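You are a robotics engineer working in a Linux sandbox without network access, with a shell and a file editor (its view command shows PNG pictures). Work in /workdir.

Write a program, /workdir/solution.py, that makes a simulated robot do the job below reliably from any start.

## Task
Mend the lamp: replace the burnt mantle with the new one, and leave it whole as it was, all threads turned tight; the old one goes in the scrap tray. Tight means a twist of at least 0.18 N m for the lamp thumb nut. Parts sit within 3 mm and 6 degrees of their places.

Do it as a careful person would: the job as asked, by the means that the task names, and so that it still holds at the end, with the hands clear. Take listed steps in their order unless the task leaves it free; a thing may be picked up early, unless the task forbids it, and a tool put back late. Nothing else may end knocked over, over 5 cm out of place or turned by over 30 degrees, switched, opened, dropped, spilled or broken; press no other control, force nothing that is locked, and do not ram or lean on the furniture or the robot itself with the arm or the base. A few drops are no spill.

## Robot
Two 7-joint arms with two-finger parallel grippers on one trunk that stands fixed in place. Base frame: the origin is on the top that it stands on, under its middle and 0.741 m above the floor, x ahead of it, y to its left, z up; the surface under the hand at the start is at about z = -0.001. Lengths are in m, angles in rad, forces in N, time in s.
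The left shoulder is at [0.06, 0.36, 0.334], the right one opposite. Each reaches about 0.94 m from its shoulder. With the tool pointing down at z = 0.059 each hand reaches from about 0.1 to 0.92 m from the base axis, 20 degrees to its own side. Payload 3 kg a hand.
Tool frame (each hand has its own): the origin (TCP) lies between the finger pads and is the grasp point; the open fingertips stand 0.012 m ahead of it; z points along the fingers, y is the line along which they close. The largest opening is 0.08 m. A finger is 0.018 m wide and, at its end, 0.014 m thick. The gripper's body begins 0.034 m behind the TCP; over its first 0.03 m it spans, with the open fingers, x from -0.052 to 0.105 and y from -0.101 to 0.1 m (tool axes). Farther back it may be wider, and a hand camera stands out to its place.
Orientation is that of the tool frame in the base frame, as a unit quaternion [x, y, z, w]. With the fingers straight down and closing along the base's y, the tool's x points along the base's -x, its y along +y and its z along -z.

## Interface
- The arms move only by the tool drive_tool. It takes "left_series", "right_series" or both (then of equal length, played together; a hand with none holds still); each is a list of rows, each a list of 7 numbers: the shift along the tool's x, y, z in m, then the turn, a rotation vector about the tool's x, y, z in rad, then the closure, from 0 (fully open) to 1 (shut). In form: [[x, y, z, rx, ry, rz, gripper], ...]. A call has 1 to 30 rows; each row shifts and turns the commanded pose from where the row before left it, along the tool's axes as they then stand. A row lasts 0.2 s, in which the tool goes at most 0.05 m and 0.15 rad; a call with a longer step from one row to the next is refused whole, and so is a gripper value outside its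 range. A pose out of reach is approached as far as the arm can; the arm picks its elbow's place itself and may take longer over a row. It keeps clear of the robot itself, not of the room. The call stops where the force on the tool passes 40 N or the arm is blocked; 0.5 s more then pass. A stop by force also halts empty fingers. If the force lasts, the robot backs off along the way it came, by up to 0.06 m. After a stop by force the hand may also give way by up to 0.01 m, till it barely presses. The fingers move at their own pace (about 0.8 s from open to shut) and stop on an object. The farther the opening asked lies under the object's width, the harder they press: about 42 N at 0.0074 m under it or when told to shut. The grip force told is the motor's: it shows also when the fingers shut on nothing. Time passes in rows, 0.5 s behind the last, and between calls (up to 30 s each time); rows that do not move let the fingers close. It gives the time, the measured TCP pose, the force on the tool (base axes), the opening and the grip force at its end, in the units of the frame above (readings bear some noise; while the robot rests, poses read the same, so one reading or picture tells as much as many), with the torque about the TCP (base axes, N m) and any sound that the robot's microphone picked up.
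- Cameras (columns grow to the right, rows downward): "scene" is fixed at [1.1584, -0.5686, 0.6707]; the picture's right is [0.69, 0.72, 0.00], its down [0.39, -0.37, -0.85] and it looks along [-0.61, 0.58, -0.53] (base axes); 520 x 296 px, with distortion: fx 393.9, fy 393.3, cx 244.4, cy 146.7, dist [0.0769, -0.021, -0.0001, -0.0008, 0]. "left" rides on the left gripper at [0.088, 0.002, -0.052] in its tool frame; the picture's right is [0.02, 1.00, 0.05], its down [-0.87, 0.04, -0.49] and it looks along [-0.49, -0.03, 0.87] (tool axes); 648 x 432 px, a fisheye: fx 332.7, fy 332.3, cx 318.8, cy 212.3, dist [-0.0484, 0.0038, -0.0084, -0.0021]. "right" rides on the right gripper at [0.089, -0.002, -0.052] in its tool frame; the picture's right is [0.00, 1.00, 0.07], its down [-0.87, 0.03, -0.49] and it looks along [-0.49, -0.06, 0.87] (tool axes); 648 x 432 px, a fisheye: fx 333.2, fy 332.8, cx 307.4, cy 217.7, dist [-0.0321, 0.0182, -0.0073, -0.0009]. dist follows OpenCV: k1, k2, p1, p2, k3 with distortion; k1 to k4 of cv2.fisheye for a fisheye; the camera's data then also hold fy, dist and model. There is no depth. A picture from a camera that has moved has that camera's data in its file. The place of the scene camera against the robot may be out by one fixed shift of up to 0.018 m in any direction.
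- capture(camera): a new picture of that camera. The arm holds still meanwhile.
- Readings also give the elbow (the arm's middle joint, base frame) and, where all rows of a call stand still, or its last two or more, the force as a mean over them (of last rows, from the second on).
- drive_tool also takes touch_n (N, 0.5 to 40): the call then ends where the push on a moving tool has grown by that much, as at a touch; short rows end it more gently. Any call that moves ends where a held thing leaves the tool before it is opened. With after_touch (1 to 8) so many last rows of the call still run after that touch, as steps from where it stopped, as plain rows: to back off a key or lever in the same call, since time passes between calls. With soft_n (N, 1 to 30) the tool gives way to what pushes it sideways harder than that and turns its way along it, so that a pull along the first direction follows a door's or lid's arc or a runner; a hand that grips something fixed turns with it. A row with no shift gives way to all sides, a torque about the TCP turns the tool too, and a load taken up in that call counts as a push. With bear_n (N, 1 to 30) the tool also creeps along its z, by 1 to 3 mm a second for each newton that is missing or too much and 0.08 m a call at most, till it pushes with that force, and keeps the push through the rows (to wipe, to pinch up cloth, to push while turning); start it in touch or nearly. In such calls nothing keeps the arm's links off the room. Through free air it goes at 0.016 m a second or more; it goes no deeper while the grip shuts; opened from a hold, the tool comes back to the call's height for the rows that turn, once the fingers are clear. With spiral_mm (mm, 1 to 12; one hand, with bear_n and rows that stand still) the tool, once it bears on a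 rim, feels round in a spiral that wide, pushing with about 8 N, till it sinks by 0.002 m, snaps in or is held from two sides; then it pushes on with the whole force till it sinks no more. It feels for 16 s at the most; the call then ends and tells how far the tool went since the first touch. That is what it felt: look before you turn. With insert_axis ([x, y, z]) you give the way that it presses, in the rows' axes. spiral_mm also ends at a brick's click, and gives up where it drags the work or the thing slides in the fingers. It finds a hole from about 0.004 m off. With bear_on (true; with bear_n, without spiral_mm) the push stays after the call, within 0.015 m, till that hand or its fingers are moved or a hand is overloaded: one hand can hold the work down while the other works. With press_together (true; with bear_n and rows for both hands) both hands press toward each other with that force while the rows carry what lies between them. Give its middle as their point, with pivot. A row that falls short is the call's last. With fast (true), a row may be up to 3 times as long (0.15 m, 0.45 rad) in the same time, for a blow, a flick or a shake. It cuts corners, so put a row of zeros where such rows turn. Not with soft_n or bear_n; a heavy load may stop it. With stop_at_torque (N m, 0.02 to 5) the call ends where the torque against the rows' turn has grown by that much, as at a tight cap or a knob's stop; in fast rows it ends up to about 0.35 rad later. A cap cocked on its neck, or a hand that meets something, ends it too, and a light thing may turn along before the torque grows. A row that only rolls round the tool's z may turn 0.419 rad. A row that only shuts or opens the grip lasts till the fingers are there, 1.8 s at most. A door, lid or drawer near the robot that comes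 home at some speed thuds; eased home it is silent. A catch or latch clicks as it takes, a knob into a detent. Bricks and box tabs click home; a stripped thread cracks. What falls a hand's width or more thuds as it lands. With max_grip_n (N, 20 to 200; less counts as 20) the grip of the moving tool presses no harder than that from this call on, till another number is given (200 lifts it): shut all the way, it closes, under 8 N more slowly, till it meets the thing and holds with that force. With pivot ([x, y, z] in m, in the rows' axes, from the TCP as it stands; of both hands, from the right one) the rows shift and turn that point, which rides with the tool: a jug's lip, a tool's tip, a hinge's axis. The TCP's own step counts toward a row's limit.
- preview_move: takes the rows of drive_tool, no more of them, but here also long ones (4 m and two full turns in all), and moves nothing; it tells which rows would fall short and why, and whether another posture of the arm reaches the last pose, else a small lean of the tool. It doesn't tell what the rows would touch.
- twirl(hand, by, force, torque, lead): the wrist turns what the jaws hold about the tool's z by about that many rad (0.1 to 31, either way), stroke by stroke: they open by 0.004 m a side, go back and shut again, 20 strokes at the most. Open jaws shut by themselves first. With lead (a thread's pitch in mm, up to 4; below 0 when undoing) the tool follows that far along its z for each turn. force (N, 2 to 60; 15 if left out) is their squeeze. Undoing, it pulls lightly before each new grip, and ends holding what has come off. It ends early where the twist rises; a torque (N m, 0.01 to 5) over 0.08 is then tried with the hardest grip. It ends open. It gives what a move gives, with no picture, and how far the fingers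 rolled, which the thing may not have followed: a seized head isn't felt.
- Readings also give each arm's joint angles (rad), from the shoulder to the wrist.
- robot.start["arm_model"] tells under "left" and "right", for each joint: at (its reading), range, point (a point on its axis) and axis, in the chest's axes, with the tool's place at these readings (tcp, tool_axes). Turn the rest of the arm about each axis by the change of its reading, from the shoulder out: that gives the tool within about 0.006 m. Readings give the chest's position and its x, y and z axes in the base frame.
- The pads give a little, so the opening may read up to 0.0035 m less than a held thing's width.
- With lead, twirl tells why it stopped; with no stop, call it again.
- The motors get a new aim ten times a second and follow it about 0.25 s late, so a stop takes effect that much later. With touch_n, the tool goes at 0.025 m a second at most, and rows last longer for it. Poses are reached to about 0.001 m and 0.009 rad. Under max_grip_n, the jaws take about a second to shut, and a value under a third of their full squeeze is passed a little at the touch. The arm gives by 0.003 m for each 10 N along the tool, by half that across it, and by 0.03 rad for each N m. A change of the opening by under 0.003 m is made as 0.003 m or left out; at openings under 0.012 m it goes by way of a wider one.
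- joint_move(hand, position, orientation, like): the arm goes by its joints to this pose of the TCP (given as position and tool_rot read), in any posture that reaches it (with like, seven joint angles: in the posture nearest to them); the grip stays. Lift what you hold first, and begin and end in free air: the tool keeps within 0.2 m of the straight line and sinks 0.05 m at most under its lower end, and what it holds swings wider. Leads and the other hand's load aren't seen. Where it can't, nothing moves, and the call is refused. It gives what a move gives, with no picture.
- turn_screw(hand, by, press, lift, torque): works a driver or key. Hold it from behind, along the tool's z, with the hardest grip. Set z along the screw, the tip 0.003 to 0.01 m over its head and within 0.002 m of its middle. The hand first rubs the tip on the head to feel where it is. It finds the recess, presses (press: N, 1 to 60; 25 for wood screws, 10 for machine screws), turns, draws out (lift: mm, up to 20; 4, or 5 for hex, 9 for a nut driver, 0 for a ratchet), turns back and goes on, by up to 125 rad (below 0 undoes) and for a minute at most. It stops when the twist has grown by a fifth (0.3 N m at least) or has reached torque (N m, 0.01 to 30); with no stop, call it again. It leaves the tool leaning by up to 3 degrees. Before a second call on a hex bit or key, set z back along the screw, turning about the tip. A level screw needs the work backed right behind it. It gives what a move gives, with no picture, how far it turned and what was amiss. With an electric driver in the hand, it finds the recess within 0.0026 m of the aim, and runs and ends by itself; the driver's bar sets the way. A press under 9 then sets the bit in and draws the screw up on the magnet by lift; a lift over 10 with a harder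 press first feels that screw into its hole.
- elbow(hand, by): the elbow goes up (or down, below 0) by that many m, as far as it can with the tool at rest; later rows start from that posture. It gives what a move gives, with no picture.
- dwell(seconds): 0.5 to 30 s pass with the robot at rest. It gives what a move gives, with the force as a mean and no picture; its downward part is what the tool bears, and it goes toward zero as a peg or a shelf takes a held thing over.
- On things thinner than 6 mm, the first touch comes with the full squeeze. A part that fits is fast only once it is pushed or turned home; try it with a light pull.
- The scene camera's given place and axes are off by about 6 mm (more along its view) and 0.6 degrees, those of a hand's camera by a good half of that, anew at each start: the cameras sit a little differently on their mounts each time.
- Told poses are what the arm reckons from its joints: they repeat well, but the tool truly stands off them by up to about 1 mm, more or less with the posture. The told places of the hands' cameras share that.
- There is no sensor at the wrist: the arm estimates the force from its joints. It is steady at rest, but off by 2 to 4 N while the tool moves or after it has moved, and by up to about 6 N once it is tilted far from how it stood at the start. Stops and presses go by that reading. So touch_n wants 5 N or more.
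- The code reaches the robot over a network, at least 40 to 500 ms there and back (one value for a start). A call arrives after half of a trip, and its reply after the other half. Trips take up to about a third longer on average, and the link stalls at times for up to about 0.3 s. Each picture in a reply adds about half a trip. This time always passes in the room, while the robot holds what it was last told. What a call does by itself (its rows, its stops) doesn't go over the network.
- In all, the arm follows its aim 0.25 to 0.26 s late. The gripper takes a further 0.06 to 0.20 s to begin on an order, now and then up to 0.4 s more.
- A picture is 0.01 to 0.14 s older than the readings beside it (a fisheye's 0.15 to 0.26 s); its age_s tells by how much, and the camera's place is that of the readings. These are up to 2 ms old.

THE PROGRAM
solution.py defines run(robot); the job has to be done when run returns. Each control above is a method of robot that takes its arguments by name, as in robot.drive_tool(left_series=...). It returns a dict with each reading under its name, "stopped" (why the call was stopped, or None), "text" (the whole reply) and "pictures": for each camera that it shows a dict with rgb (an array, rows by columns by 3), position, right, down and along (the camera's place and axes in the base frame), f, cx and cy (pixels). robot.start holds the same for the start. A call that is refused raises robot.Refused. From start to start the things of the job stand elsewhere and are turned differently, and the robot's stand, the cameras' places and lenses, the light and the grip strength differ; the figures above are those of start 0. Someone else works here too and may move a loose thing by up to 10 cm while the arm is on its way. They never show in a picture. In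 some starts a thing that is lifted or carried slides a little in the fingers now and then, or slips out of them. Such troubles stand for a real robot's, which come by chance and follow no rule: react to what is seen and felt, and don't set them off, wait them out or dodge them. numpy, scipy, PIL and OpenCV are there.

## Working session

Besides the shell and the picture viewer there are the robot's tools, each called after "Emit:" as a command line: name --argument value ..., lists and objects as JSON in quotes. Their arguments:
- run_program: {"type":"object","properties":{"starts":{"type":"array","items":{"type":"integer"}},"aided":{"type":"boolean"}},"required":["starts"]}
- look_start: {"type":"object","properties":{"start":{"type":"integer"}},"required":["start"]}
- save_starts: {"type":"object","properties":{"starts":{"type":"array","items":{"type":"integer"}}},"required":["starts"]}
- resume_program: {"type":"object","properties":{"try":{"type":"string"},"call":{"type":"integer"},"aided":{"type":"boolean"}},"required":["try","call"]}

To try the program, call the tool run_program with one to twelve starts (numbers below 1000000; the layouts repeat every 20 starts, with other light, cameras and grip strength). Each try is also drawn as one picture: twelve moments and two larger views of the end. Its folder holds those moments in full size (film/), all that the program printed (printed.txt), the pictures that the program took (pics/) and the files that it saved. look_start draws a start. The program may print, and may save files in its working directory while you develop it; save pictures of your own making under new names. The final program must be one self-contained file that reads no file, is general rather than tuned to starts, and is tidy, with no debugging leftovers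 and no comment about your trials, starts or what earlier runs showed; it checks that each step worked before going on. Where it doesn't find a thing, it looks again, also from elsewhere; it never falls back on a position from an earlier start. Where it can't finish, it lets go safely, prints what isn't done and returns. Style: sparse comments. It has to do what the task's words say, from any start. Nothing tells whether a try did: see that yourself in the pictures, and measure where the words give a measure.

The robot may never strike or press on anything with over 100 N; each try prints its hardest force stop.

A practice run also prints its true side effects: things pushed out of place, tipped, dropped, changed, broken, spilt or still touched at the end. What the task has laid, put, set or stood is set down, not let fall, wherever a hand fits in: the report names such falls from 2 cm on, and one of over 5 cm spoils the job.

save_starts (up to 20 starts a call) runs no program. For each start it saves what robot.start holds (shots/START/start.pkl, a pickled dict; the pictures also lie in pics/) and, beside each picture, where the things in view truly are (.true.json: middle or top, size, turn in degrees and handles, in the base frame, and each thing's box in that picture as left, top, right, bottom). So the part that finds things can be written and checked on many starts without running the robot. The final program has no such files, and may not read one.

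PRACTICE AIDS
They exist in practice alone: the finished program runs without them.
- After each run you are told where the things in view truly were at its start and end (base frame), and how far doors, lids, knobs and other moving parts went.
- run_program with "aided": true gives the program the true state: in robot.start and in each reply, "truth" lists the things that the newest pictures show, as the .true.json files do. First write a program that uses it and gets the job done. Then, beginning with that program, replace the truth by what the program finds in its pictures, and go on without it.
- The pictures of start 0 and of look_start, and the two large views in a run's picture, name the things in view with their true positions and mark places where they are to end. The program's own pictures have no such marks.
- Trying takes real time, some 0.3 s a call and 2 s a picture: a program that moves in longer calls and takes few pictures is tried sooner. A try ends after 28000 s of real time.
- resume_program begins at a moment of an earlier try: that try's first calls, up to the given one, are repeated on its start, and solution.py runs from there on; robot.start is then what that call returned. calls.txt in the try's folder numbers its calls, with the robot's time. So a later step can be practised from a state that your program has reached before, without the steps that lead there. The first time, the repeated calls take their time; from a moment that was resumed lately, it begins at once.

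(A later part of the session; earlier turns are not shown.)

```bash
cd /workdir/dev; wc -l *.py; cat p0_head.py p1_motion.py
```

```text
   62 base.py
   29 cam.py
   19 data.py
   18 e1.py
    4 e2.py
   11 ed.py
   15 mont.py
   52 p0_head.py
  150 p1_motion.py
  157 p2_arm.py
   99 p3_bench.py
   89 p4_view.py
  458 p5_job.py
   20 t19.py
   13 t_mast.py
   35 t_plan.py
   22 t_reach.py
   21 t_reach2.py
   16 t_table.py
   18 t_tray.py
   14 util.py
   54 x_aided.py
   29 x_log.py
    5 x_quiet.py
 1410 total
"""Replace the burnt mantle of a paraffin lamp."""

import itertools
from collections import namedtuple

import cv2
import numpy as np
from scipy import ndimage
from scipy.optimize import least_squares
from scipy.sparse.csgraph import dijkstra
from scipy.spatial.transform import Rotation

UP = np.array([0.0, 0.0, 1.0])
DOWNWARD = np.diag([-1.0, 1.0, -1.0])
OPENING = 0.08
FINGERTIP = 0.012
SLANT = np.pi / 4


class Failed(Exception):
    """A step cannot be completed."""


def spin(vector):
    return Rotation.from_rotvec(vector).as_matrix()


def spin_of(matrix):
    return Rotation.from_matrix(matrix).as_rotvec()


def norm(v):
    return np.linalg.norm(v, axis=-1)


def unit(v):
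    v = np.asarray(v, float)
    return v / (norm(v)[..., None] + 1e-12)


def wrap(angle):
    return (angle + np.pi) % (2 * np.pi) - np.pi


def heading(angle):
    angle = np.asarray(angle, float)
    return np.stack([np.cos(angle), np.sin(angle), 0 * angle], -1)


def at_height(point, z):
    return np.array([point[0], point[1], z])


# ---------------------------------------------------------------- motion

class Pose:
    """A tool pose. The yaw is not wrapped, so it also tells how the wrist is wound."""

    def __init__(self, p, yaw, lean=0.0):
        self.p = np.array(p, float)
        self.yaw = float(yaw)
        self.lean = np.array([0.0, lean, 0.0] if np.isscalar(lean) else lean, float)
        self.R = spin(self.yaw * UP) @ DOWNWARD @ spin(self.lean)

    @classmethod
    def of(cls, p, R, near):
        yaw = near + wrap(np.arctan2(-R[0, 1], R[1, 1]) - near)
        return cls(p, yaw, spin_of((spin(yaw * UP) @ DOWNWARD).T @ R))

    def shifted(self, by):
        return Pose(self.p + by, self.yaw, self.lean)

    def raised(self, by):
        return self.shifted(by * UP)

    def toward(self, other, t):
        return Pose(self.p + t * (other.p - self.p), self.yaw + t * (other.yaw - self.yaw),
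                    self.lean + t * (other.lean - self.lean))

    def line_to(self, other, step=0.04, turn=0.14):
        angle = abs(other.yaw - self.yaw) + norm(other.lean - self.lean)
        n = int(np.ceil(max(1, norm(other.p - self.p) / step, angle / turn)))
        return [self.toward(other, (i + 1) / n) for i in range(n)]


class Post(namedtuple("Post", "foot radius top")):
    """An upright cylinder to keep clear of."""

    def distance(self, points):
        side = norm(points[..., :2] - np.asarray(self.foot)[:2]) - self.radius
        over = points[..., 2] - self.top
        return np.hypot(side.clip(0), over.clip(0)) + np.maximum(side, over).clip(max=0)


class Block(namedtuple("Block", "middle axes half")):
    """A box to keep clear of."""

    def distance(self, points):
        out = np.abs((points - self.middle) @ self.axes) - self.half
        return norm(out.clip(0)) + out.max(-1).clip(max=0)


class Balls(namedtuple("Balls", "middles radii")):
    """Spheres to keep clear of."""

    def distance(self, points):
        return (norm(points[..., None, :] - self.middles) - self.radii).min(-1)


def clearance(middles, radii, obstacles):
    gap = np.ones(middles.shape[:-2])
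    for obstacle in obstacles:
        gap = np.minimum(gap, (obstacle.distance(middles) - radii).min(-1))
    return gap


class Kinematics:
    """Postures of one arm, for many tool poses at once."""

    # Spheres over the hand (x, y, z, radius in the tool frame) and over the forearm
    # (back from the wrist, to the side, radius).
    HAND = np.array(
        [[0, y, z, 0.012] for y in (-0.007, 0, 0.007) for z in (0, -0.02)]
        + [[0, y, z, 0.024] for y in np.linspace(-0.08, 0.08, 7) for z in (-0.055, -0.085)]
        + [[0.09, 0, -0.055, 0.02], [0.055, 0, -0.07, 0.012], [-0.035, 0, -0.06, 0.024],
           [0, 0, -0.13, 0.047], [0, 0, -0.19, 0.052], [0, 0, -0.24, 0.052],
           [0, -0.06, -0.125, 0.033], [0, 0.06, -0.125, 0.033]])
    FINGERS = 6
    FOREARM = np.array([[0, 0, 0.06], [0, 0.07, 0.06], [0.07, 0.09, 0.038], [0.12, 0.085, 0.038],
                        [0.18, 0.05, 0.05], [0.22, 0, 0.06], [0.29, 0, 0.06]])

    def __init__(self, start, hand):
        model = start["arm_model"][hand]
        chest, axes = np.array(start["chest position"]), np.array(start["chest axes"])
        self.at = np.array(model["at"])
        self.low, self.high = np.array(model["range"]).T
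        self.points = np.array(model["point"]) @ axes + chest
        self.axes = unit(np.array(model["axis"]) @ axes)
        self.tcp = np.array(model["tcp"]) @ axes + chest
        self.tool = spin(spin_of((np.array(model["tool_axes"]) @ axes).T))
        self.shoulder = self.points[0]
        self.mirror = np.sign(self.axes[0, 2])

    def forward(self, q):
        R, t = np.tile(np.eye(3), (len(q), 1, 1)), np.zeros((len(q), 3))
        points, axes = [], []
        for point, axis, angle in zip(self.points, self.axes, (q - self.at).T):
            points.append(R @ point + t)
            axes.append(R @ axis)
            K = np.cross(np.eye(3), axis)
            angle = angle[:, None, None]
            R = R @ (np.eye(3) + np.sin(angle) * K + (1 - np.cos(angle)) * (K @ K))
            t = points[-1] - R @ point
        return np.stack(points, 1), np.stack(axes, 1), R @ self.tcp + t, R @ self.tool

    def approach(self, q, p, R, rounds=3):
        """Move the postures q toward the poses; gives them with what is left to go."""
        for i in range(rounds + 1):
            points, axes, tcp, tool = self.forward(q)
            error = np.hstack([p - tcp, 0.2 * spin_of(R @ tool.transpose(0, 2, 1))])
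            if i == rounds:
                return q, norm(error)
            Jt = np.concatenate([np.cross(axes, tcp[:, None] - points), 0.2 * axes], 2)
            J = Jt.transpose(0, 2, 1)
            rest = -0.3 * q * np.eye(7)[2]
            wanted = error[..., None] - J @ rest[..., None]
            change = rest + (Jt @ np.linalg.solve(J @ Jt + 1e-4 * np.eye(6), wanted))[..., 0]
            change /= np.maximum(1, np.abs(change).max(1, keepdims=True) / 0.3)
            q = np.clip(q + change, self.low, self.high)

    def bearing(self, p):
        return np.arctan2(p[..., 1] - self.shoulder[1], p[..., 0] - self.shoulder[0])

    def postures(self, poses):
        """The elbow-up posture for each pose, and how awkward it is."""
        p, yaw, lean = (np.array([getattr(pose, key) for pose in poses]) for key in ("p", "yaw", "lean"))
        q = np.tile([0, 0.3, 0, 2.0, 0, np.pi - 2.3, 0], (len(poses), 1))
        q[:, 0], q[:, 6] = self.mirror * self.bearing(p), self.mirror * (self.bearing(p) - yaw)
        origin = self.forward(q)[2]
        for t in (0.2, 0.4, 0.6, 0.8, 1, 1, 1):
            R = spin(yaw[:, None] * UP) @ DOWNWARD @ spin(t * lean)
            q, miss = self.approach(q, origin + t * (p - origin), R)
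        return q, self.strain(q) + miss / 0.0005

    def strain(self, q):
        """Grows near joint limits, a stretched elbow and a straight wrist."""
        margin = np.minimum(q - self.low, self.high - q)
        return (((0.45 - margin).clip(0) / 0.25) ** 2).sum(1) \
            + ((1.2 - np.abs(q[:, 3])).clip(0) / 0.5) ** 2 \
            + ((0.6 - q[:, 5]).clip(0) / 0.5) ** 2 + 0.2 * q[:, 2] ** 2

    def body(self, q, opening, load=None):
        """Spheres that cover the hand, its load and the links."""
        points, axes, tcp, tool = self.forward(q)
        spheres = self.HAND.copy() if load is None else np.vstack([self.HAND, np.column_stack(load)])
        spheres[:self.FINGERS, 1] += np.sign(spheres[:self.FINGERS, 1]) * opening / 2
        hand = tcp[:, None] + spheres[:, :3] @ tool.transpose(0, 2, 1)
        forearm = points[:, 5:6] + self.mirror * (self.FOREARM[:, 1:2] * axes[:, 5:6]
                                                  - self.FOREARM[:, :1] * axes[:, 4:5])
        return (np.concatenate([hand, forearm, points[:, 3:4]], 1),
                np.concatenate([spheres[:, 3], self.FOREARM[:, 2], [0.1]]))
```

```bash
cd /workdir/dev; cat p2_arm.py p3_bench.py
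```

```text
class Arm:
    """One arm, driven through absolute poses."""

    def __init__(self, robot, hand):
        self.robot, self.hand = robot, hand
        self.kin = Kinematics(robot.start, hand)
        self.closure = 0.0
        self.read(robot.start)

    def read(self, reply, expected=None):
        def get(name):
            return np.array(reply[f"{self.hand}_{name}"])

        self.joints, self.force, self.torque = get("joint angles"), get("wrist_force"), get("wrist_torque")
        self.width = float(get("width"))
        wound = self.kin.bearing(get("position")) - self.kin.mirror * self.joints[6]
        self.pose = Pose.of(get("position"), Rotation.from_quat(get("tool_rot")).as_matrix(), wound)
        # The aim is the commanded pose that rows start from; readings pull it back slowly.
        self.aim = self.pose
        if expected is not None and not reply["stopped"] and self.is_at(expected):
            self.aim = Pose.of(expected.p, expected.R, self.pose.yaw).toward(self.pose, 0.3)
        return reply["stopped"]

    def is_at(self, pose, within=0.003):
        return norm(self.pose.p - pose.p) < within and norm(spin_of(self.pose.R.T @ pose.R)) < 10 * within

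    def call(self, control, **arguments):
        return self.read(getattr(self.robot, control)(hand=self.hand, **arguments))

    def drive(self, poses, **options):
        """Go through the poses, one row each; gives the reason of a stop, if any."""
        rows = [[*(a.R.T @ (b.p - a.p)).tolist(), *spin_of(a.R.T @ b.R).tolist(), self.closure]
                for a, b in zip([self.aim, *poses], poses)]
        for i in range(0, len(rows), 30):
            reply = self.robot.drive_tool(**{f"{self.hand}_series": rows[i:i + 30]}, **options)
            stopped = self.read(reply, poses[i:i + 30][-1])
            if stopped:
                return stopped
        return None

    def move(self, *goals, step=0.04, turn=0.14, **options):
        legs = [a.line_to(b, step, turn) for a, b in zip([self.aim, *goals], goals)]
        return self.drive(list(itertools.chain(*legs)), **options)

    def settle(self, goal, within=0.0003):
        for _ in range(3):
            if norm((goal.p - self.pose.p)[:2]) < within and self.is_at(goal, 0.001):
                return None
            self.aim = self.aim.toward(self.pose, 0.4)
            stopped = self.move(goal, step=0.02)
            if stopped:
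                return stopped
        return None

    def roll(self, angle, pace, advance=0.0, **options):
        """Turn about the tool's own axis, clockwise seen from above."""
        n = int(abs(angle) / pace) + 1
        start = self.aim
        return self.drive([Pose.of(start.p + t * advance * start.R[:, 2], start.R @ spin(t * angle * UP),
                                   start.yaw - t * angle) for t in np.arange(1, n + 1) / n], **options)

    def open(self, width=OPENING):
        closure = float(np.clip(1 - width / OPENING, 0, 1))
        if closure != self.closure or abs(self.width - width) > 0.003:
            self.closure = closure
            self.drive([self.aim])

    def shut(self, squeeze=20):
        self.closure = 1.0
        self.drive([self.aim], max_grip_n=squeeze)

    def body(self):
        middles, radii = self.kin.body(self.joints[None], self.width)
        points, axes = (found[0] for found in self.kin.forward(self.joints[None])[:2])
        upper_arm = [points[1] + 0.065 * axes[1], points[1] - 0.065 * axes[1], (points[1] + points[3]) / 2]
        return Balls(np.vstack([middles[0], upper_arm]), np.append(radii, [0.07] * 3))

    def yaws(self, point, step=0.15):
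        """The yaws that the wrist can be wound to over a point."""
        return self.kin.bearing(point) - self.kin.mirror * np.arange(self.kin.low[6], self.kin.high[6], step)

    def swing(self, pose, posture):
        try:
            return self.call("joint_move", position=pose.p.tolist(), like=posture.tolist(),
                             orientation=Rotation.from_matrix(pose.R).as_quat().tolist())
        except self.robot.Refused:
            return self.move(pose)

    def route(self, goal, obstacles, load=None):
        """Poses and postures along the cheapest way to the goal, and the least clearance on it."""
        start = self.pose
        poses = [start, goal] + [end.raised(h) for end in (start, goal) for h in (0.05, 0.12, 0.2, 0.3)]
        for t, turn, z, out in itertools.product((0, 0.5, 1), (0, 0.5, 1), (0.3, 0.43), (-0.12, 0, 0.12)):
            p, turned = start.toward(goal, t).p, start.toward(goal, turn)
            poses.append(Pose(at_height(p, z) + out * heading(self.kin.bearing(p)), turned.yaw, turned.lean))
        q, effort = self.kin.postures(poses)
        q[0] = self.joints
        gaps = clearance(*self.kin.body(q, self.width, load), obstacles)
        costs = 0.25 + 0.25 * np.abs(q[:, None] - q).max(-1) + crowding(gaps) + 0.5 * effort
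        checked = {}
        while True:
            before, path = dijkstra(costs, indices=0, return_predecessors=True)[1], [1]
            while path[0]:
                path.insert(0, before[path[0]])
            legs = list(zip(path, path[1:]))
            if all(leg in checked for leg in legs):
                return [(poses[j], q[j]) for _, j in legs], min(checked[leg] for leg in legs) - min(gaps[0], 0)
            for i, j in set(legs) - set(checked):
                along = np.linspace(q[i], q[j], 4 + int(np.abs(q[i] - q[j]).max() / 0.06))
                gap = clearance(*self.kin.body(along, self.width, load), obstacles)
                tcp = self.kin.forward(along)[2]
                strays = norm(tcp - np.linspace(tcp[0], tcp[-1], len(tcp))).max() > 0.16 \
                    or tcp[:, 2].min() < tcp[[0, -1], 2].min() - 0.035
                costs[i, j] += 1e3 * strays + crowding(gap.min()) - crowding(gaps[[i, j]].min()) \
                    + 0.03 * crowding(gap).sum()
                checked[i, j] = gap.min()


def crowding(gap):
    return ((0.05 - gap).clip(0) / 0.02) ** 2 + ((0.015 - gap).clip(0) / 0.004) ** 2 \
        + 3 * (0.1 - gap).clip(0)


Choice = namedtuple("Choice", "pose cost sweep")


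class Options:
    """Poses to choose from, each reached from `lift` straight above."""

    def __init__(self, arm, poses, lift, opening, ground):
        self.poses = poses
        kin = arm.kin
        q, self.effort = kin.postures(poses)
        detour = 0.05 * np.abs(q - arm.joints).max(1)
        p, R = np.array([pose.p for pose in poses]), np.array([pose.R for pose in poses])
        bodies = []
        for height in np.linspace(0, lift, 1 + int(np.ceil(lift / 0.035))):
            q, miss = kin.approach(q, p + height * UP, R)
            self.effort = np.maximum(self.effort, kin.strain(q) + miss / 0.0005)
            middles, self.radii = kin.body(q, opening)
            bodies.append(middles)
        self.middles = np.stack(bodies, 1)
        over_ground = clearance(bodies[0][:, kin.FINGERS:], self.radii[kin.FINGERS:], ground)
        self.effort += detour + ((0.012 - over_ground).clip(0) / 0.003) ** 2

    def gaps(self, obstacles):
        return clearance(self.middles, self.radii, obstacles).min(1)

    def costs(self, obstacles):
        return self.effort + crowding(self.gaps(obstacles))

    def best(self, obstacles):
        costs = self.costs(obstacles)
        i = np.argmin(costs)
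        sweep = Balls(self.middles[i].reshape(-1, 3), np.tile(self.radii, self.middles.shape[1]))
        return Choice(self.poses[i], costs[i], sweep)

# ---------------------------------------------------------------- the lamp and the bench

# Proportions at scale 1. A part is gripped `depth` under its top, where it is `width` wide,
# with the tool leaning by `lean`; `seat` is the height of its foot on the lamp.
Part = namedtuple("Part", "name height radius width depth lean seat")
NUT = Part("thumb nut", 0.014, 0.013, 0.0255, 0.0025, 0.0, 0.1728)
HOOD = Part("hood", 0.0317, 0.04, 0.0365, 0.005, 0.0, 0.1412)
GLOBE = Part("globe", 0.0688, 0.028, 0.0557, 0.009, SLANT, 0.0781)
BURNT = Part("burnt mantle", 0.041, 0.0126, 0.0245, 0.012, SLANT, 0.093)
FRESH = BURNT._replace(name="new mantle")
ROD_TOP = 0.1836
PITCH = 0.00114
TRAY = np.array([0.062, 0.049, 0.0135])


class Place(namedtuple("Place", "foot axis", defaults=[UP])):
    """Where a round thing is."""

    def seen_from(self, pose):
        return Place((self.foot - pose.p) @ pose.R, self.axis @ pose.R)

    def carried_by(self, pose):
        return Place(pose.p + pose.R @ self.foot, pose.R @ self.axis)


def between(a, b):
    """The shortest turn from one direction to another."""
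    return unit(np.cross(a, b)) * np.arctan2(norm(np.cross(a, b)), a @ b)


def upright_pose(grip, foot, yaw):
    """The pose that stands a thing, held at `grip` in the tool frame, on `foot`."""
    pose = Pose(foot, yaw, between(grip.axis, -UP))
    return pose.shifted(-pose.R @ grip.foot)


class Bench:
    """What is known about the things on the table."""

    def __init__(self):
        self.scale = 1.07
        self.table = self.lamp = self.tray = self.leaflet = None
        self.fitted = [BURNT, GLOBE, HOOD, NUT]
        self.loose = {}
        self.slack = 0.0

    def on_table(self, point):
        return at_height(point, self.lamp[2])

    def seat(self, part):
        return self.lamp + (self.scale * part.seat + self.slack * (part is NUT)) * UP

    def grip_of(self, part, lean=None):
        lean = part.lean if lean is None else lean
        axis = np.array([np.sin(lean), 0, -np.cos(lean)])
        return Place(0.003 * UP - self.scale * (part.height - part.depth) * axis, axis)

    def opening(self, part):
        return min(OPENING, self.scale * part.width + 0.02)

    def bulk(self, part, place):
        height, radius = self.scale * part.height, self.scale * part.radius
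        ball = min(radius, height / 2)
        round_about = heading(np.arange(6) * np.pi / 3) @ spin(between(UP, place.axis)).T
        middles = [place.foot + h * place.axis + (radius - ball) * round_about for h in (ball, height - ball)]
        return Balls(np.vstack(middles), np.full(12, 1.15 * ball))

    def lamp_bulk(self, foot=None):
        foot = self.lamp if foot is None else foot
        tiers = [(0.066, 0.06), (0.042, 0.087), (0.004, ROD_TOP)] \
            + [(part.radius, part.seat + part.height) for part in self.fitted]
        return [Post(foot, self.scale * r, foot[2] + self.scale * z) for r, z in tiers]

    def fixtures(self):
        mast = spin([0, -0.22, 0])
        found = [*self.leaflet, Post((0, 0), 0.05, 0.11),
                 Block(0.1 * UP + 0.4 * mast[:, 2], mast, np.array([0.018, 0.018, 0.4]))]
        for y in (-0.36, 0.36):
            found += [Post((0.06, y), 0.06, 0.4), Post((0.05, y), 0.08, 0.06), Post((-0.01, y), 0.09, 0.06),
                      Block(np.array([0.04, y, -0.02]), np.eye(3), np.array([0.12, 0.1, 0.02]))]
        return found

    def ground(self):
        return [Post((0, 0), 9.0, self.lamp[2]), self.tray]

    def obstacles(self, *but):
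        return self.fixtures() + ([] if "lamp" in but else self.lamp_bulk()) \
            + ([] if "tray" in but else [self.tray]) \
            + [self.bulk(part, place) for part, place in self.loose.items() if part not in but]


def leaflet_blocks(front, yaw, width):
    """The leaning board and its base, from the middle of its front edge."""
    along, back = heading(yaw), heading(yaw + np.pi / 2)
    slope = 0.866 * UP + 0.5 * back
    return [Block(front + 0.365 * width * slope, np.array([along, slope, np.cross(along, slope)]).T,
                  np.array([width / 2, 0.365 * width, 0.003])),
            Block(front + 0.229 * width * back, spin(yaw * UP), np.array([width / 2, 0.229 * width, 0.004]))]
```

```bash
cd /workdir/dev; cat p4_view.py p5_job.py
```

```text
# ---------------------------------------------------------------- pictures

class View:
    """A picture with its camera."""

    def __init__(self, picture, tool=None, opening=OPENING):
        self.rgb = np.float32(picture["rgb"])
        self.tool, self.opening = tool, opening
        self.focal = np.array([picture["f"], picture.get("fy", picture["f"])])
        self.centre = np.array([picture["cx"], picture["cy"]])
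        self.fisheye = picture.get("model") == "fisheye"
        self.bend = [*list(picture.get("dist", []))[:4 if self.fisheye else 2][::-1], 1]
        axes = np.array([picture["right"], picture["down"], picture["along"]]).T
        self.told = np.array(picture["position"]), spin(spin_of(axes))
        self.p, self.R = self.told

    def correct(self, mount):
        """Apply a shift and a turn of the camera on its bracket."""
        self.p = self.told[0] + self.tool.R @ mount[:3]
        self.R = self.told[1] @ spin(mount[3:])

    def project(self, points):
        local = (points - self.p) @ self.R
        off = norm(local[..., :2]) + 1e-12
        angle = np.arctan2(off, local[..., 2])
        spread = angle.clip(max=1.3) if self.fisheye else np.tan(angle.clip(max=0.9))
        return local[..., :2] * (spread * np.polyval(self.bend, spread ** 2) / off)[..., None] * self.focal \
            + self.centre

    def rays(self, pixels):
        flat = (np.asarray(pixels) - self.centre) / self.focal
        spreads = np.linspace(0, 1.3, 200)
        spread = np.interp(norm(flat), spreads * np.polyval(self.bend, spreads ** 2), spreads)
        angle = np.asarray(spread if self.fisheye else np.arctan(spread))[..., None]
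        return np.concatenate([unit(flat) * np.sin(angle), np.cos(angle)], -1) @ self.R.T

    def shows(self, points):
        """Whether points fall in the picture and are not behind the fingers."""
        pixels = self.project(points)
        inside = ((pixels > 2) & (pixels < np.array(self.rgb.shape[1::-1]) - 3)).all(-1)
        if self.tool is None:
            return inside
        inside &= norm(pixels - self.centre) < 0.51 * self.rgb.shape[1]
        eye, ray = (self.p - self.tool.p) @ self.tool.R, (points - self.p) @ self.tool.R + 1e-12
        for side in (-1, 1):
            for box in (((-0.011, -0.001, -0.02), (0.011, 0.017, 0.014)),
                        ((-0.012, 0.0, -0.06), (0.012, 0.034, -0.01)),
                        ((-0.03, -0.05, -0.06), (0.03, 0.1, -0.033))):
                corners = (np.array(box) + [0, self.opening / 2, 0]) * [1, side, 1]
                a, b = (corners[0] - eye) / ray, (corners[1] - eye) / ray
                enter, leave = np.minimum(a, b).max(-1), np.maximum(a, b).min(-1)
                inside &= (enter > leave) | (enter > 1) | (leave < 0)
        return inside

    def sample(self, image, pixels):
        flat = np.float32(pixels).reshape(-1, 2)
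        padded = np.pad(flat, ((0, 1024 - len(flat) % 1024), (0, 0))).reshape(-1, 1024, 2)
        values = cv2.remap(image, padded, None, cv2.INTER_LINEAR, borderMode=cv2.BORDER_REPLICATE)
        return values.reshape(-1, *image.shape[2:])[:len(flat)].reshape(pixels.shape[:-1] + image.shape[2:])

    def at(self, image, points):
        return self.sample(image, self.project(points))


def blur(image, sigma):
    return cv2.GaussianBlur(np.float32(image), (0, 0), sigma)


class Table:
    """The table top: where two pictures from different places agree when laid on its plane."""

    CELL, CORNER = 0.003, np.array([-0.1, -0.7])

    def __init__(self, pairs, level):
        cells = np.moveaxis(np.indices((400, 467)), 0, -1) * self.CELL + self.CORNER
        points = np.dstack([cells, np.full(cells.shape[:2], level)])
        found = np.zeros(cells.shape[:2], bool)
        for pair in pairs:
            flat = [np.log(view.at(blur(view.rgb, 0.7), points).sum(-1) + 10) for view in pair]
            a, b = (np.tanh((blur(image, 1) - blur(image, 3)) / 0.02) for image in flat)
            agree = blur(a * b, 7) > 0.55 * (blur(a * a + b * b, 7) / 2 + 0.01)
            found |= agree & pair[0].shows(points) & pair[1].shows(points)
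        self.depth = ndimage.distance_transform_edt(np.pad(ndimage.binary_fill_holes(found)[1:-1, 1:-1], 1))

    def inside(self, points):
        """How far the points lie inside the edge."""
        cells = (points[..., :2] - self.CORNER) / self.CELL
        return self.CELL * ndimage.map_coordinates(self.depth, np.moveaxis(cells, -1, 0), order=0) - 0.02

# ---------------------------------------------------------------- the job

class Dropped(Exception):
    """The fingers have lost their part."""


class Job:
    HOVER = 0.05
    SEARCH = [0 * UP] + [0.0008 * ring * heading(2 * np.pi * i / (6 * ring))
                         for ring in (1, 2, 3) for i in range(6 * ring)]

    def __init__(self, robot):
        self.robot = robot
        self.arms = [Arm(robot, "left"), Arm(robot, "right")]
        self.bench = Bench()
        self.eyes = Eyes(robot, self.bench)
        self.held = self.grip = None
        self.home = None

    # -- moving about

    def obstacles(self, *but):
        return self.bench.obstacles(*but) + [arm.body() for arm in self.arms if arm is not self.arm]

    def options(self, part, foot, lift=HOVER, grip=None, arm=None):
        arm, grip = arm or self.arm, grip or self.bench.grip_of(part)
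        return Options(arm, [upright_pose(grip, foot, yaw) for yaw in arm.yaws(foot)], lift,
                       self.bench.opening(part), self.bench.ground())

    def clear_of_rod(self, part):
        return self.bench.scale * (ROD_TOP - part.seat) + 0.03

    def lamp_options(self, part, shift=0.0, **how):
        return self.options(part, self.bench.seat(part) + shift, self.clear_of_rod(part), **how)

    def pick_options(self, part, arm=None):
        arm, bench = arm or self.arm, self.bench
        foot = bench.loose[part].foot
        grid = np.array(list(itertools.product(arm.yaws(foot), (0, 0.3, SLANT - 0.2, SLANT, SLANT + 0.2))))
        options = Options(arm, [upright_pose(bench.grip_of(part, lean), foot, yaw) for yaw, lean in grid],
                          self.HOVER, bench.opening(part), bench.ground())
        options.effort += 15 * np.abs(grid[:, 1] - part.lean)
        return options

    def tray_options(self, lean=SLANT, arm=None):
        arm = arm or self.arm
        middle = self.bench.on_table(self.bench.tray.middle) + 0.035 * UP
        nearer = -heading(arm.kin.bearing(middle))
        grid = np.array(list(itertools.product((0, 0.02), arm.yaws(middle, 0.25), (0, 0.3, 0.55, 0.8, 1.1),
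                                               (-0.6, -0.3, 0, 0.3, 0.6))))
        poses = [Pose(middle + d * nearer, yaw, [aside, lean - tip, 0]) for d, yaw, tip, aside in grid]
        options = Options(arm, poses, self.HOVER, self.bench.opening(BURNT), self.bench.ground())
        options.effort += 50 * grid[:, 0] + 4 * norm(grid[:, 2:])
        return options

    def travel(self, goal):
        arm, bench = self.arm, self.bench
        for _ in range(3):
            load = bench.bulk(self.held, self.grip) if self.held else None
            way, gap = arm.route(goal, self.obstacles() + bench.ground(), load)
            note("travel", goal.p, "yaw %.2f" % goal.yaw, "gap %.3f" % gap, len(way))  # DEV
            if gap < -0.003:
                raise Failed("there is no clear way for the arm")
            for pose, posture in way:
                stopped = arm.swing(pose, posture)
                self.check_hold()
                if stopped or np.abs(arm.joints - posture).max() > 0.3:
                    note("   ASTRAY", arm.pose.p, arm.joints, posture, stopped)  # DEV
                    break
            if arm.is_at(goal, 0.005):
                return
        raise Failed("the arm does not get through")

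    def touch_down(self, goal, enough=1.0):
        """Lower until something is met; gives how far above the goal that was."""
        arm = self.arm
        for _ in range(8):
            arm.move(goal.raised(-0.005), step=0.002, touch_n=5)
            short = arm.pose.p[2] - goal.p[2]
            note("   touch %.1f mm" % (1e3 * short), 1e3 * (arm.pose.p - goal.p)[:2], arm.force, arm.width)  # DEV
            if short < enough:
                break
            rest = arm.force[2]
            arm.move(goal.raised(short - 0.003))
            note("   nudge %.1f mm" % (1e3 * (arm.pose.p - goal.p)[2]), arm.force)  # DEV
            if arm.force[2] > rest + 4:
                break
        return short

    def check_hold(self):
        if self.held and self.arm.width < 0.4 * self.held.width:
            raise Dropped

    def take(self, part, grip, squeeze=20):
        self.arm.shut(squeeze)
        note("   take", part.name, self.arm.width, self.arm.force)  # DEV
        if abs(self.arm.width - self.bench.scale * part.width) > 0.004:
            self.arm.open(self.bench.opening(part))
            return False
        self.held, self.grip = part, grip
        self.bench.loose.pop(part, None)
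        return True

    def let_go(self, rise=HOVER):
        self.arm.open(self.arm.width + 0.014)
        self.held = self.grip = None
        self.arm.move(self.arm.aim.raised(rise), step=0.02)

    # -- looking

    def look(self, tag):
        return self.eyes.capture(self.arm, self.held, self.grip, tag)

    def look_in_hand(self, tag):
        view = self.look(tag)
        self.check_hold()
        self.grip = self.eyes.held(view, self.held, self.grip)
        return view

    def survey(self):
        views = self.eyes.first_views(self.arms)
        for arm in self.arms:
            side = np.sign(arm.kin.shoulder[1])
            arm.move(Pose(at_height(arm.aim.p, 0.47), arm.aim.yaw),
                     Pose([0.52, 0.26 * side, 0.47], -side * np.pi / 2))
        views += [self.eyes.capture(arm, None, None, "survey") for arm in self.arms]
        for arm in self.arms:
            arm.move(arm.aim.shifted([-0.12, 0.1 * np.sign(arm.kin.shoulder[1]), 0]))
        views += [self.eyes.capture(arm, None, None, "survey") for arm in self.arms]
        self.eyes.survey(views)

    def plan(self):
        """Choose the hand, and where the lamp should stand so as not to be in its way."""
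        bench = self.bench
        shifts = np.array([0 * UP] + [r * heading(a * np.pi / 6) for r in (0.06, 0.11, 0.16) for a in range(12)])
        others = bench.obstacles("lamp")
        room = np.minimum(clearance((bench.lamp + shifts + 0.02 * UP)[:, None], 0.11, others),
                          bench.table.inside(bench.lamp + shifts) - 0.08)
        plans = []
        for arm in self.arms:
            fetching = self.pick_options(FRESH, arm)
            scrapping = self.tray_options(arm=arm)
            costs = np.array([
                fetching.costs(bench.obstacles("lamp", FRESH) + bench.lamp_bulk(bench.lamp + s)).min()
                + scrapping.costs(bench.obstacles("lamp", "tray") + bench.lamp_bulk(bench.lamp + s)).min()
                + (10 + 10 * norm(s) + 1e3 * (r < 0) if s.any() else 0) for s, r in zip(shifts, room)])
            for i in np.argsort(costs)[:3]:
                at_lamp = sum(self.lamp_options(part, shifts[i], arm=arm).costs(others).min() for part in (NUT, BURNT))
                plans.append((costs[i] + 2 * at_lamp, arm, shifts[i]))
                note("plan", arm.hand, shifts[i], "%.1f %.1f" % (costs[i], at_lamp))  # DEV
        _, self.arm, shift = min(plans, key=lambda plan: plan[0])
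        idle = self.arms[self.arm is self.arms[0]]
        parked = idle.aim.raised(0.15)
        idle.swing(parked, idle.kin.postures([parked])[0][0])
        return shift

    def study_lamp(self):
        views = []
        yaws = np.linspace(*self.winding_room(), 4)
        for yaw in sorted(yaws, reverse=self.arm.aim.yaw > yaws.mean()):
            self.travel(self.at_nut(yaw).raised(0.045))
            views.append(self.look("study"))
            self.eyes.lamp(views[-1])
        slanted = self.options(GLOBE, self.bench.seat(NUT), 0)
        self.travel(slanted.best(self.obstacles("lamp")).pose)
        views.append(self.look("study slant"))
        self.eyes.calibrate(views)

    # -- the nut

    def at_nut(self, yaw):
        return upright_pose(self.bench.grip_of(NUT), self.bench.seat(NUT), yaw)

    def winding_room(self):
        """The widest range of yaws through which the hand can turn on the nut."""
        options = self.lamp_options(NUT)
        gaps = options.gaps(self.obstacles("lamp"))
        easy = options.effort < options.effort.min() + 0.6
        runs, _ = ndimage.label(easy & (gaps >= min(0.02, gaps[easy].max() - 0.005)))
        widest = runs == 1 + np.argmax(np.bincount(runs)[1:])
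        yaws = np.array([pose.yaw for pose in options.poses])[widest]
        return yaws.min(), yaws.max()

    def over_lamp(self, pose_at):
        """Hover over the lamp until it is seen to be under the hand."""
        for _ in range(4):
            goal = pose_at()
            self.travel(goal)
            if not self.held:
                self.arm.open()
            view = self.look_in_hand("over lamp") if self.held else self.look("over lamp")
            self.eyes.lamp(view)
            if norm(pose_at().p - goal.p) < 0.006:
                return
        raise Failed("the lamp does not stay put")

    def reach_nut(self, yaw):
        self.over_lamp(lambda: self.at_nut(np.mean(self.winding_room())).raised(0.04))
        self.arm.roll(self.arm.aim.yaw - yaw, 0.41)
        self.arm.move(self.at_nut(yaw), step=0.015)
        self.arm.settle(self.at_nut(yaw))

    def rewind(self, yaw):
        self.arm.open(self.bench.scale * NUT.width + 0.012)
        self.held = None
        self.arm.roll(self.arm.aim.yaw - yaw, 0.41)
        self.arm.settle(self.at_nut(yaw), 0.0006)

    def carry_lamp(self, foot):
        arm, bench = self.arm, self.bench
        self.reach_nut(np.mean(self.winding_room()))
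        if not self.take(NUT, bench.grip_of(NUT), 200):
            raise Failed("the lamp could not be gripped")
        goal = arm.aim.shifted(foot - bench.lamp)
        stopped = arm.move(arm.aim.raised(0.008), goal.raised(0.008), step=0.008)
        note("carried", stopped, arm.force, arm.width)  # DEV
        arm.move(goal, step=0.002)
        arm.settle(goal)
        self.let_go()
        bench.lamp = foot
        self.eyes.lamp(self.look("lamp carried"))

    def comes_away(self):
        arm = self.arm
        start, rest = arm.aim, arm.force[2]
        for rise in (0.003, 0.006):
            arm.move(start.raised(rise))
            note("   pull %.1f" % (1e3 * (arm.pose.p[2] - start.p[2])), rest, arm.force)  # DEV
            if arm.force[2] < rest / 2 - 4.5:
                arm.move(start)
                return False
        return True

    def undo_nut(self):
        arm, bench = self.arm, self.bench
        low, high = self.winding_room()
        lead = PITCH / (2 * np.pi)
        self.reach_nut(low)
        self.take(NUT, bench.grip_of(NUT), 200)
        self.look("nut gripped")
        arm.drive([arm.aim] * 3, bear_n=12)
        arm.roll(-0.7, 0.1, bear_n=12)
        note("   loosened", arm.pose.p, arm.force, arm.torque)  # DEV
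        self.look("nut loosened")  # DEV
        while bench.slack < 0.006 or not self.comes_away():
            if bench.slack > 0.015:
                raise Failed("the nut does not come off")
            self.rewind(low)
            self.take(NUT, bench.grip_of(NUT))
            stopped = arm.roll(low - high, 0.41, lead * (low - high))
            bench.slack += lead * (high - low)
            note("   stroke %.2f" % (high - low), arm.pose.p, arm.force, arm.torque, arm.joints, stopped)  # DEV
            self.look("nut stroke")  # DEV
        bench.fitted.remove(NUT)
        arm.move(arm.aim.raised(0.035), step=0.01)
        self.eyes.lamp(self.look_in_hand("lifted"))

    def screw_nut(self):
        arm, bench = self.arm, self.bench
        low, high = self.winding_room()
        lead = PITCH / (2 * np.pi)
        bench.slack = 0.0082 * bench.scale
        self.slide_on(high, 0.0012)
        self.look("nut on rod")  # DEV
        bench.fitted.append(NUT)
        left = 0.006 / lead
        while left > 0.5:
            angle = min(left, high - low)
            stopped = arm.roll(angle, 0.41, lead * angle)
            bench.slack -= lead * angle
            left -= angle
            note("   stroke %.2f" % angle, arm.pose.p, arm.force, arm.torque, stopped)  # DEV
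            self.look("nut stroke")  # DEV
            self.rewind(high)
            if left > 0.5:
                self.take(NUT, bench.grip_of(NUT))
        self.look("nut nearly down")
        stops = 0
        for _ in range(8):
            self.take(NUT, bench.grip_of(NUT), 200)
            arm.drive([arm.aim] * 3, bear_n=12)
            rest = arm.torque[2]
            stopped = arm.roll(min(high - low, 3.0), 0.1, bear_n=12, stop_at_torque=0.3)
            note("   tighten %.2f" % (high - arm.pose.yaw), arm.pose.p, arm.force, rest, arm.torque, stopped)  # DEV
            bench.slack = max(0, bench.slack - lead * (high - arm.pose.yaw))
            stops = stops + 1 if stopped else 0
            self.look("tighten")
            if stops == 2:
                break
            self.rewind(high)
        self.let_go()
        self.eyes.lamp(self.look("done"))

    # -- picking and placing

    def take_off(self, part):
        arm, bench = self.arm, self.bench
        grip = bench.grip_of(part)
        yaw = self.lamp_options(part).best(self.obstacles("lamp")).pose.yaw
        lift = self.clear_of_rod(part)
        hover = bench.scale * (ROD_TOP - part.seat - part.height + part.depth) + 0.03
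        self.over_lamp(lambda: upright_pose(grip, bench.seat(part), yaw).raised(hover))
        goal = upright_pose(grip, bench.seat(part), yaw)
        arm.move(goal, step=0.015)
        arm.settle(goal)
        if not self.take(part, grip):
            raise Failed(f"the {part.name} could not be gripped")
        bench.fitted.remove(part)
        stopped = arm.move(goal.raised(lift), step=0.008)
        note("   lifted", stopped, arm.force, arm.width)  # DEV
        self.eyes.lamp(self.look_in_hand("lifted"))

    def free_spot(self, part, grip, kept):
        """A place on the table for a part, out of the way of the moves in `kept`."""
        bench = self.bench
        spots = bench.lamp + np.array([r * heading(a) for r in np.arange(0.13, 0.45, 0.025)
                                       for a in np.arange(0, 2 * np.pi, 0.025 / r)])
        radius = bench.scale * part.radius
        column = spots[:, None] + np.array([[0.005], [bench.scale * part.height]]) * UP
        obstacles = self.obstacles()
        reach = norm((spots - self.arm.kin.shoulder)[:, :2])
        costs = crowding(clearance(column, radius + 0.02, obstacles)) + crowding(clearance(column, radius, kept)) \
            + ((radius + 0.1 - bench.table.inside(spots)).clip(0) / 0.04) ** 4 \
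            + 4 * norm(spots - bench.lamp) + ((np.abs(reach - 0.53) - 0.12).clip(0) / 0.08) ** 2
        tried = []
        for _ in range(6):
            i = np.argmin(costs)
            choice = self.options(part, spots[i], grip=grip).best(obstacles)
            tried.append((costs[i] + choice.cost, spots[i], choice))
            costs[norm(spots - spots[i]) < 0.05] = np.inf
        note("   spot", part.name, [(np.round(c, 1).item(), np.round(ch.cost, 1).item()) for c, _, ch in tried])  # DEV
        return min(tried, key=lambda t: t[0])[1:]

    def ways_to_keep(self):
        bench = self.bench
        kept = [self.lamp_options(BURNT).best(self.obstacles("lamp")).sweep]
        if FRESH in bench.loose:
            kept.append(self.pick_options(FRESH).best(self.obstacles(FRESH)).sweep)
        if BURNT in bench.fitted:
            kept.append(self.tray_options().best(self.obstacles("tray")).sweep)
        if GLOBE in bench.fitted:
            foot, choice = self.free_spot(GLOBE, bench.grip_of(GLOBE), kept)
            kept += [choice.sweep, bench.bulk(GLOBE, Place(foot))]
        return kept

    def set_aside(self):
        part = self.held
        foot, choice = self.free_spot(part, self.grip, self.ways_to_keep())
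        self.travel(choice.pose.raised(self.HOVER))
        self.look_in_hand("over spot")
        goal = upright_pose(self.grip, foot, choice.pose.yaw)
        self.arm.move(goal.raised(0.008), step=0.02)
        self.touch_down(goal)
        self.let_go()
        self.bench.loose[part] = Place(foot)
        self.eyes.part(self.look("set down"), part)

    def scrap(self):
        for _ in range(4):
            before = self.bench.tray.middle
            goal = self.tray_options(between(self.grip.axis, -UP)[1]).best(self.obstacles("tray")).pose
            self.travel(goal.raised(self.HOVER))
            self.eyes.tray(self.look_in_hand("over tray"))
            if norm(self.bench.tray.middle - before) < 0.008:
                break
        self.arm.move(goal.raised(0.02), step=0.015)
        self.touch_down(goal.raised(-0.012))
        self.let_go()
        self.look("scrapped")

    def pick_up(self, part):
        arm, bench = self.arm, self.bench
        for _ in range(5):
            place = bench.loose[part]
            if place.axis[2] < 0.9:
                raise Failed(f"the {part.name} lies on its side")
            goal = self.pick_options(part).best(self.obstacles(part)).pose
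            arm.open(bench.opening(part))
            self.travel(goal.raised(self.HOVER))
            self.eyes.part(self.look("over part"), part)
            if norm(bench.loose[part].foot - place.foot) > 0.01:
                continue
            goal = goal.shifted(bench.loose[part].foot - place.foot)
            arm.move(goal.raised(0.04), goal, step=0.015)
            arm.settle(goal)
            self.look("at part")  # DEV
            if self.take(part, bench.loose[part].seen_from(goal)):
                arm.move(goal.raised(self.HOVER), step=0.015)
                self.look_in_hand("picked")
                return
            arm.move(goal.raised(self.HOVER), step=0.015)
        raise Failed(f"the {part.name} could not be picked up")

    def slide_on(self, yaw, enough):
        """Lower the held part over the rod, feeling round where it does not go on."""
        arm, bench, part = self.arm, self.bench, self.held
        free = bench.scale * (ROD_TOP - part.seat) - bench.slack * (part is NUT)
        self.over_lamp(lambda: upright_pose(self.grip, bench.seat(part), yaw).raised(free + 0.02))
        goal = upright_pose(self.grip, bench.seat(part), yaw)
        height = free + 0.003
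        for offset in self.SEARCH:
            arm.move(goal.shifted(offset).raised(height), step=0.01)
            arm.settle(goal.shifted(offset).raised(height))
            short = self.touch_down(goal.shifted(offset), enough)
            self.check_hold()
            if short < enough:
                return
            height = short + 0.003
            arm.move(arm.aim.raised(0.003))
        raise Failed(f"the {part.name} does not go on")

    def put_on(self):
        part, bench = self.held, self.bench
        options = self.lamp_options(part, grip=self.grip)
        self.slide_on(options.best(self.obstacles("lamp")).pose.yaw, 0.003)
        self.let_go(bench.scale * (ROD_TOP - part.seat - part.height + part.depth) + 0.03)
        bench.fitted.append(part)
        self.eyes.lamp(self.look("put on"))

    def transfer(self, part, fetch, deliver):
        for _ in range(4):
            try:
                fetch()
                return deliver()
            except Dropped:
                self.held = self.grip = None
                self.arm.open()
                self.eyes.search(self, part)
                fetch = lambda: self.take_off(part) if part in self.bench.fitted else self.pick_up(part)
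        raise Failed(f"the {part.name} keeps slipping")

    def run(self):
        bench = self.bench
        self.survey()
        shift = self.plan()
        self.study_lamp()
        home = bench.lamp
        if shift.any():
            self.carry_lamp(home + shift)
        self.transfer(NUT, self.undo_nut, self.set_aside)
        for part in (HOOD, GLOBE):
            self.transfer(part, lambda: self.take_off(part), self.set_aside)
        self.transfer(BURNT, lambda: self.take_off(BURNT), self.scrap)
        for part in (FRESH, GLOBE, HOOD):
            self.transfer(part, lambda: self.pick_up(part), self.put_on)
        self.transfer(NUT, lambda: self.pick_up(NUT), self.screw_nut)
        if shift.any():
            self.carry_lamp(home)
        self.arm.move(self.arm.aim.raised(0.15))


def run(robot):
    try:
        Job(robot).run()
    except Failed as why:
        print("Not done:", why)
```

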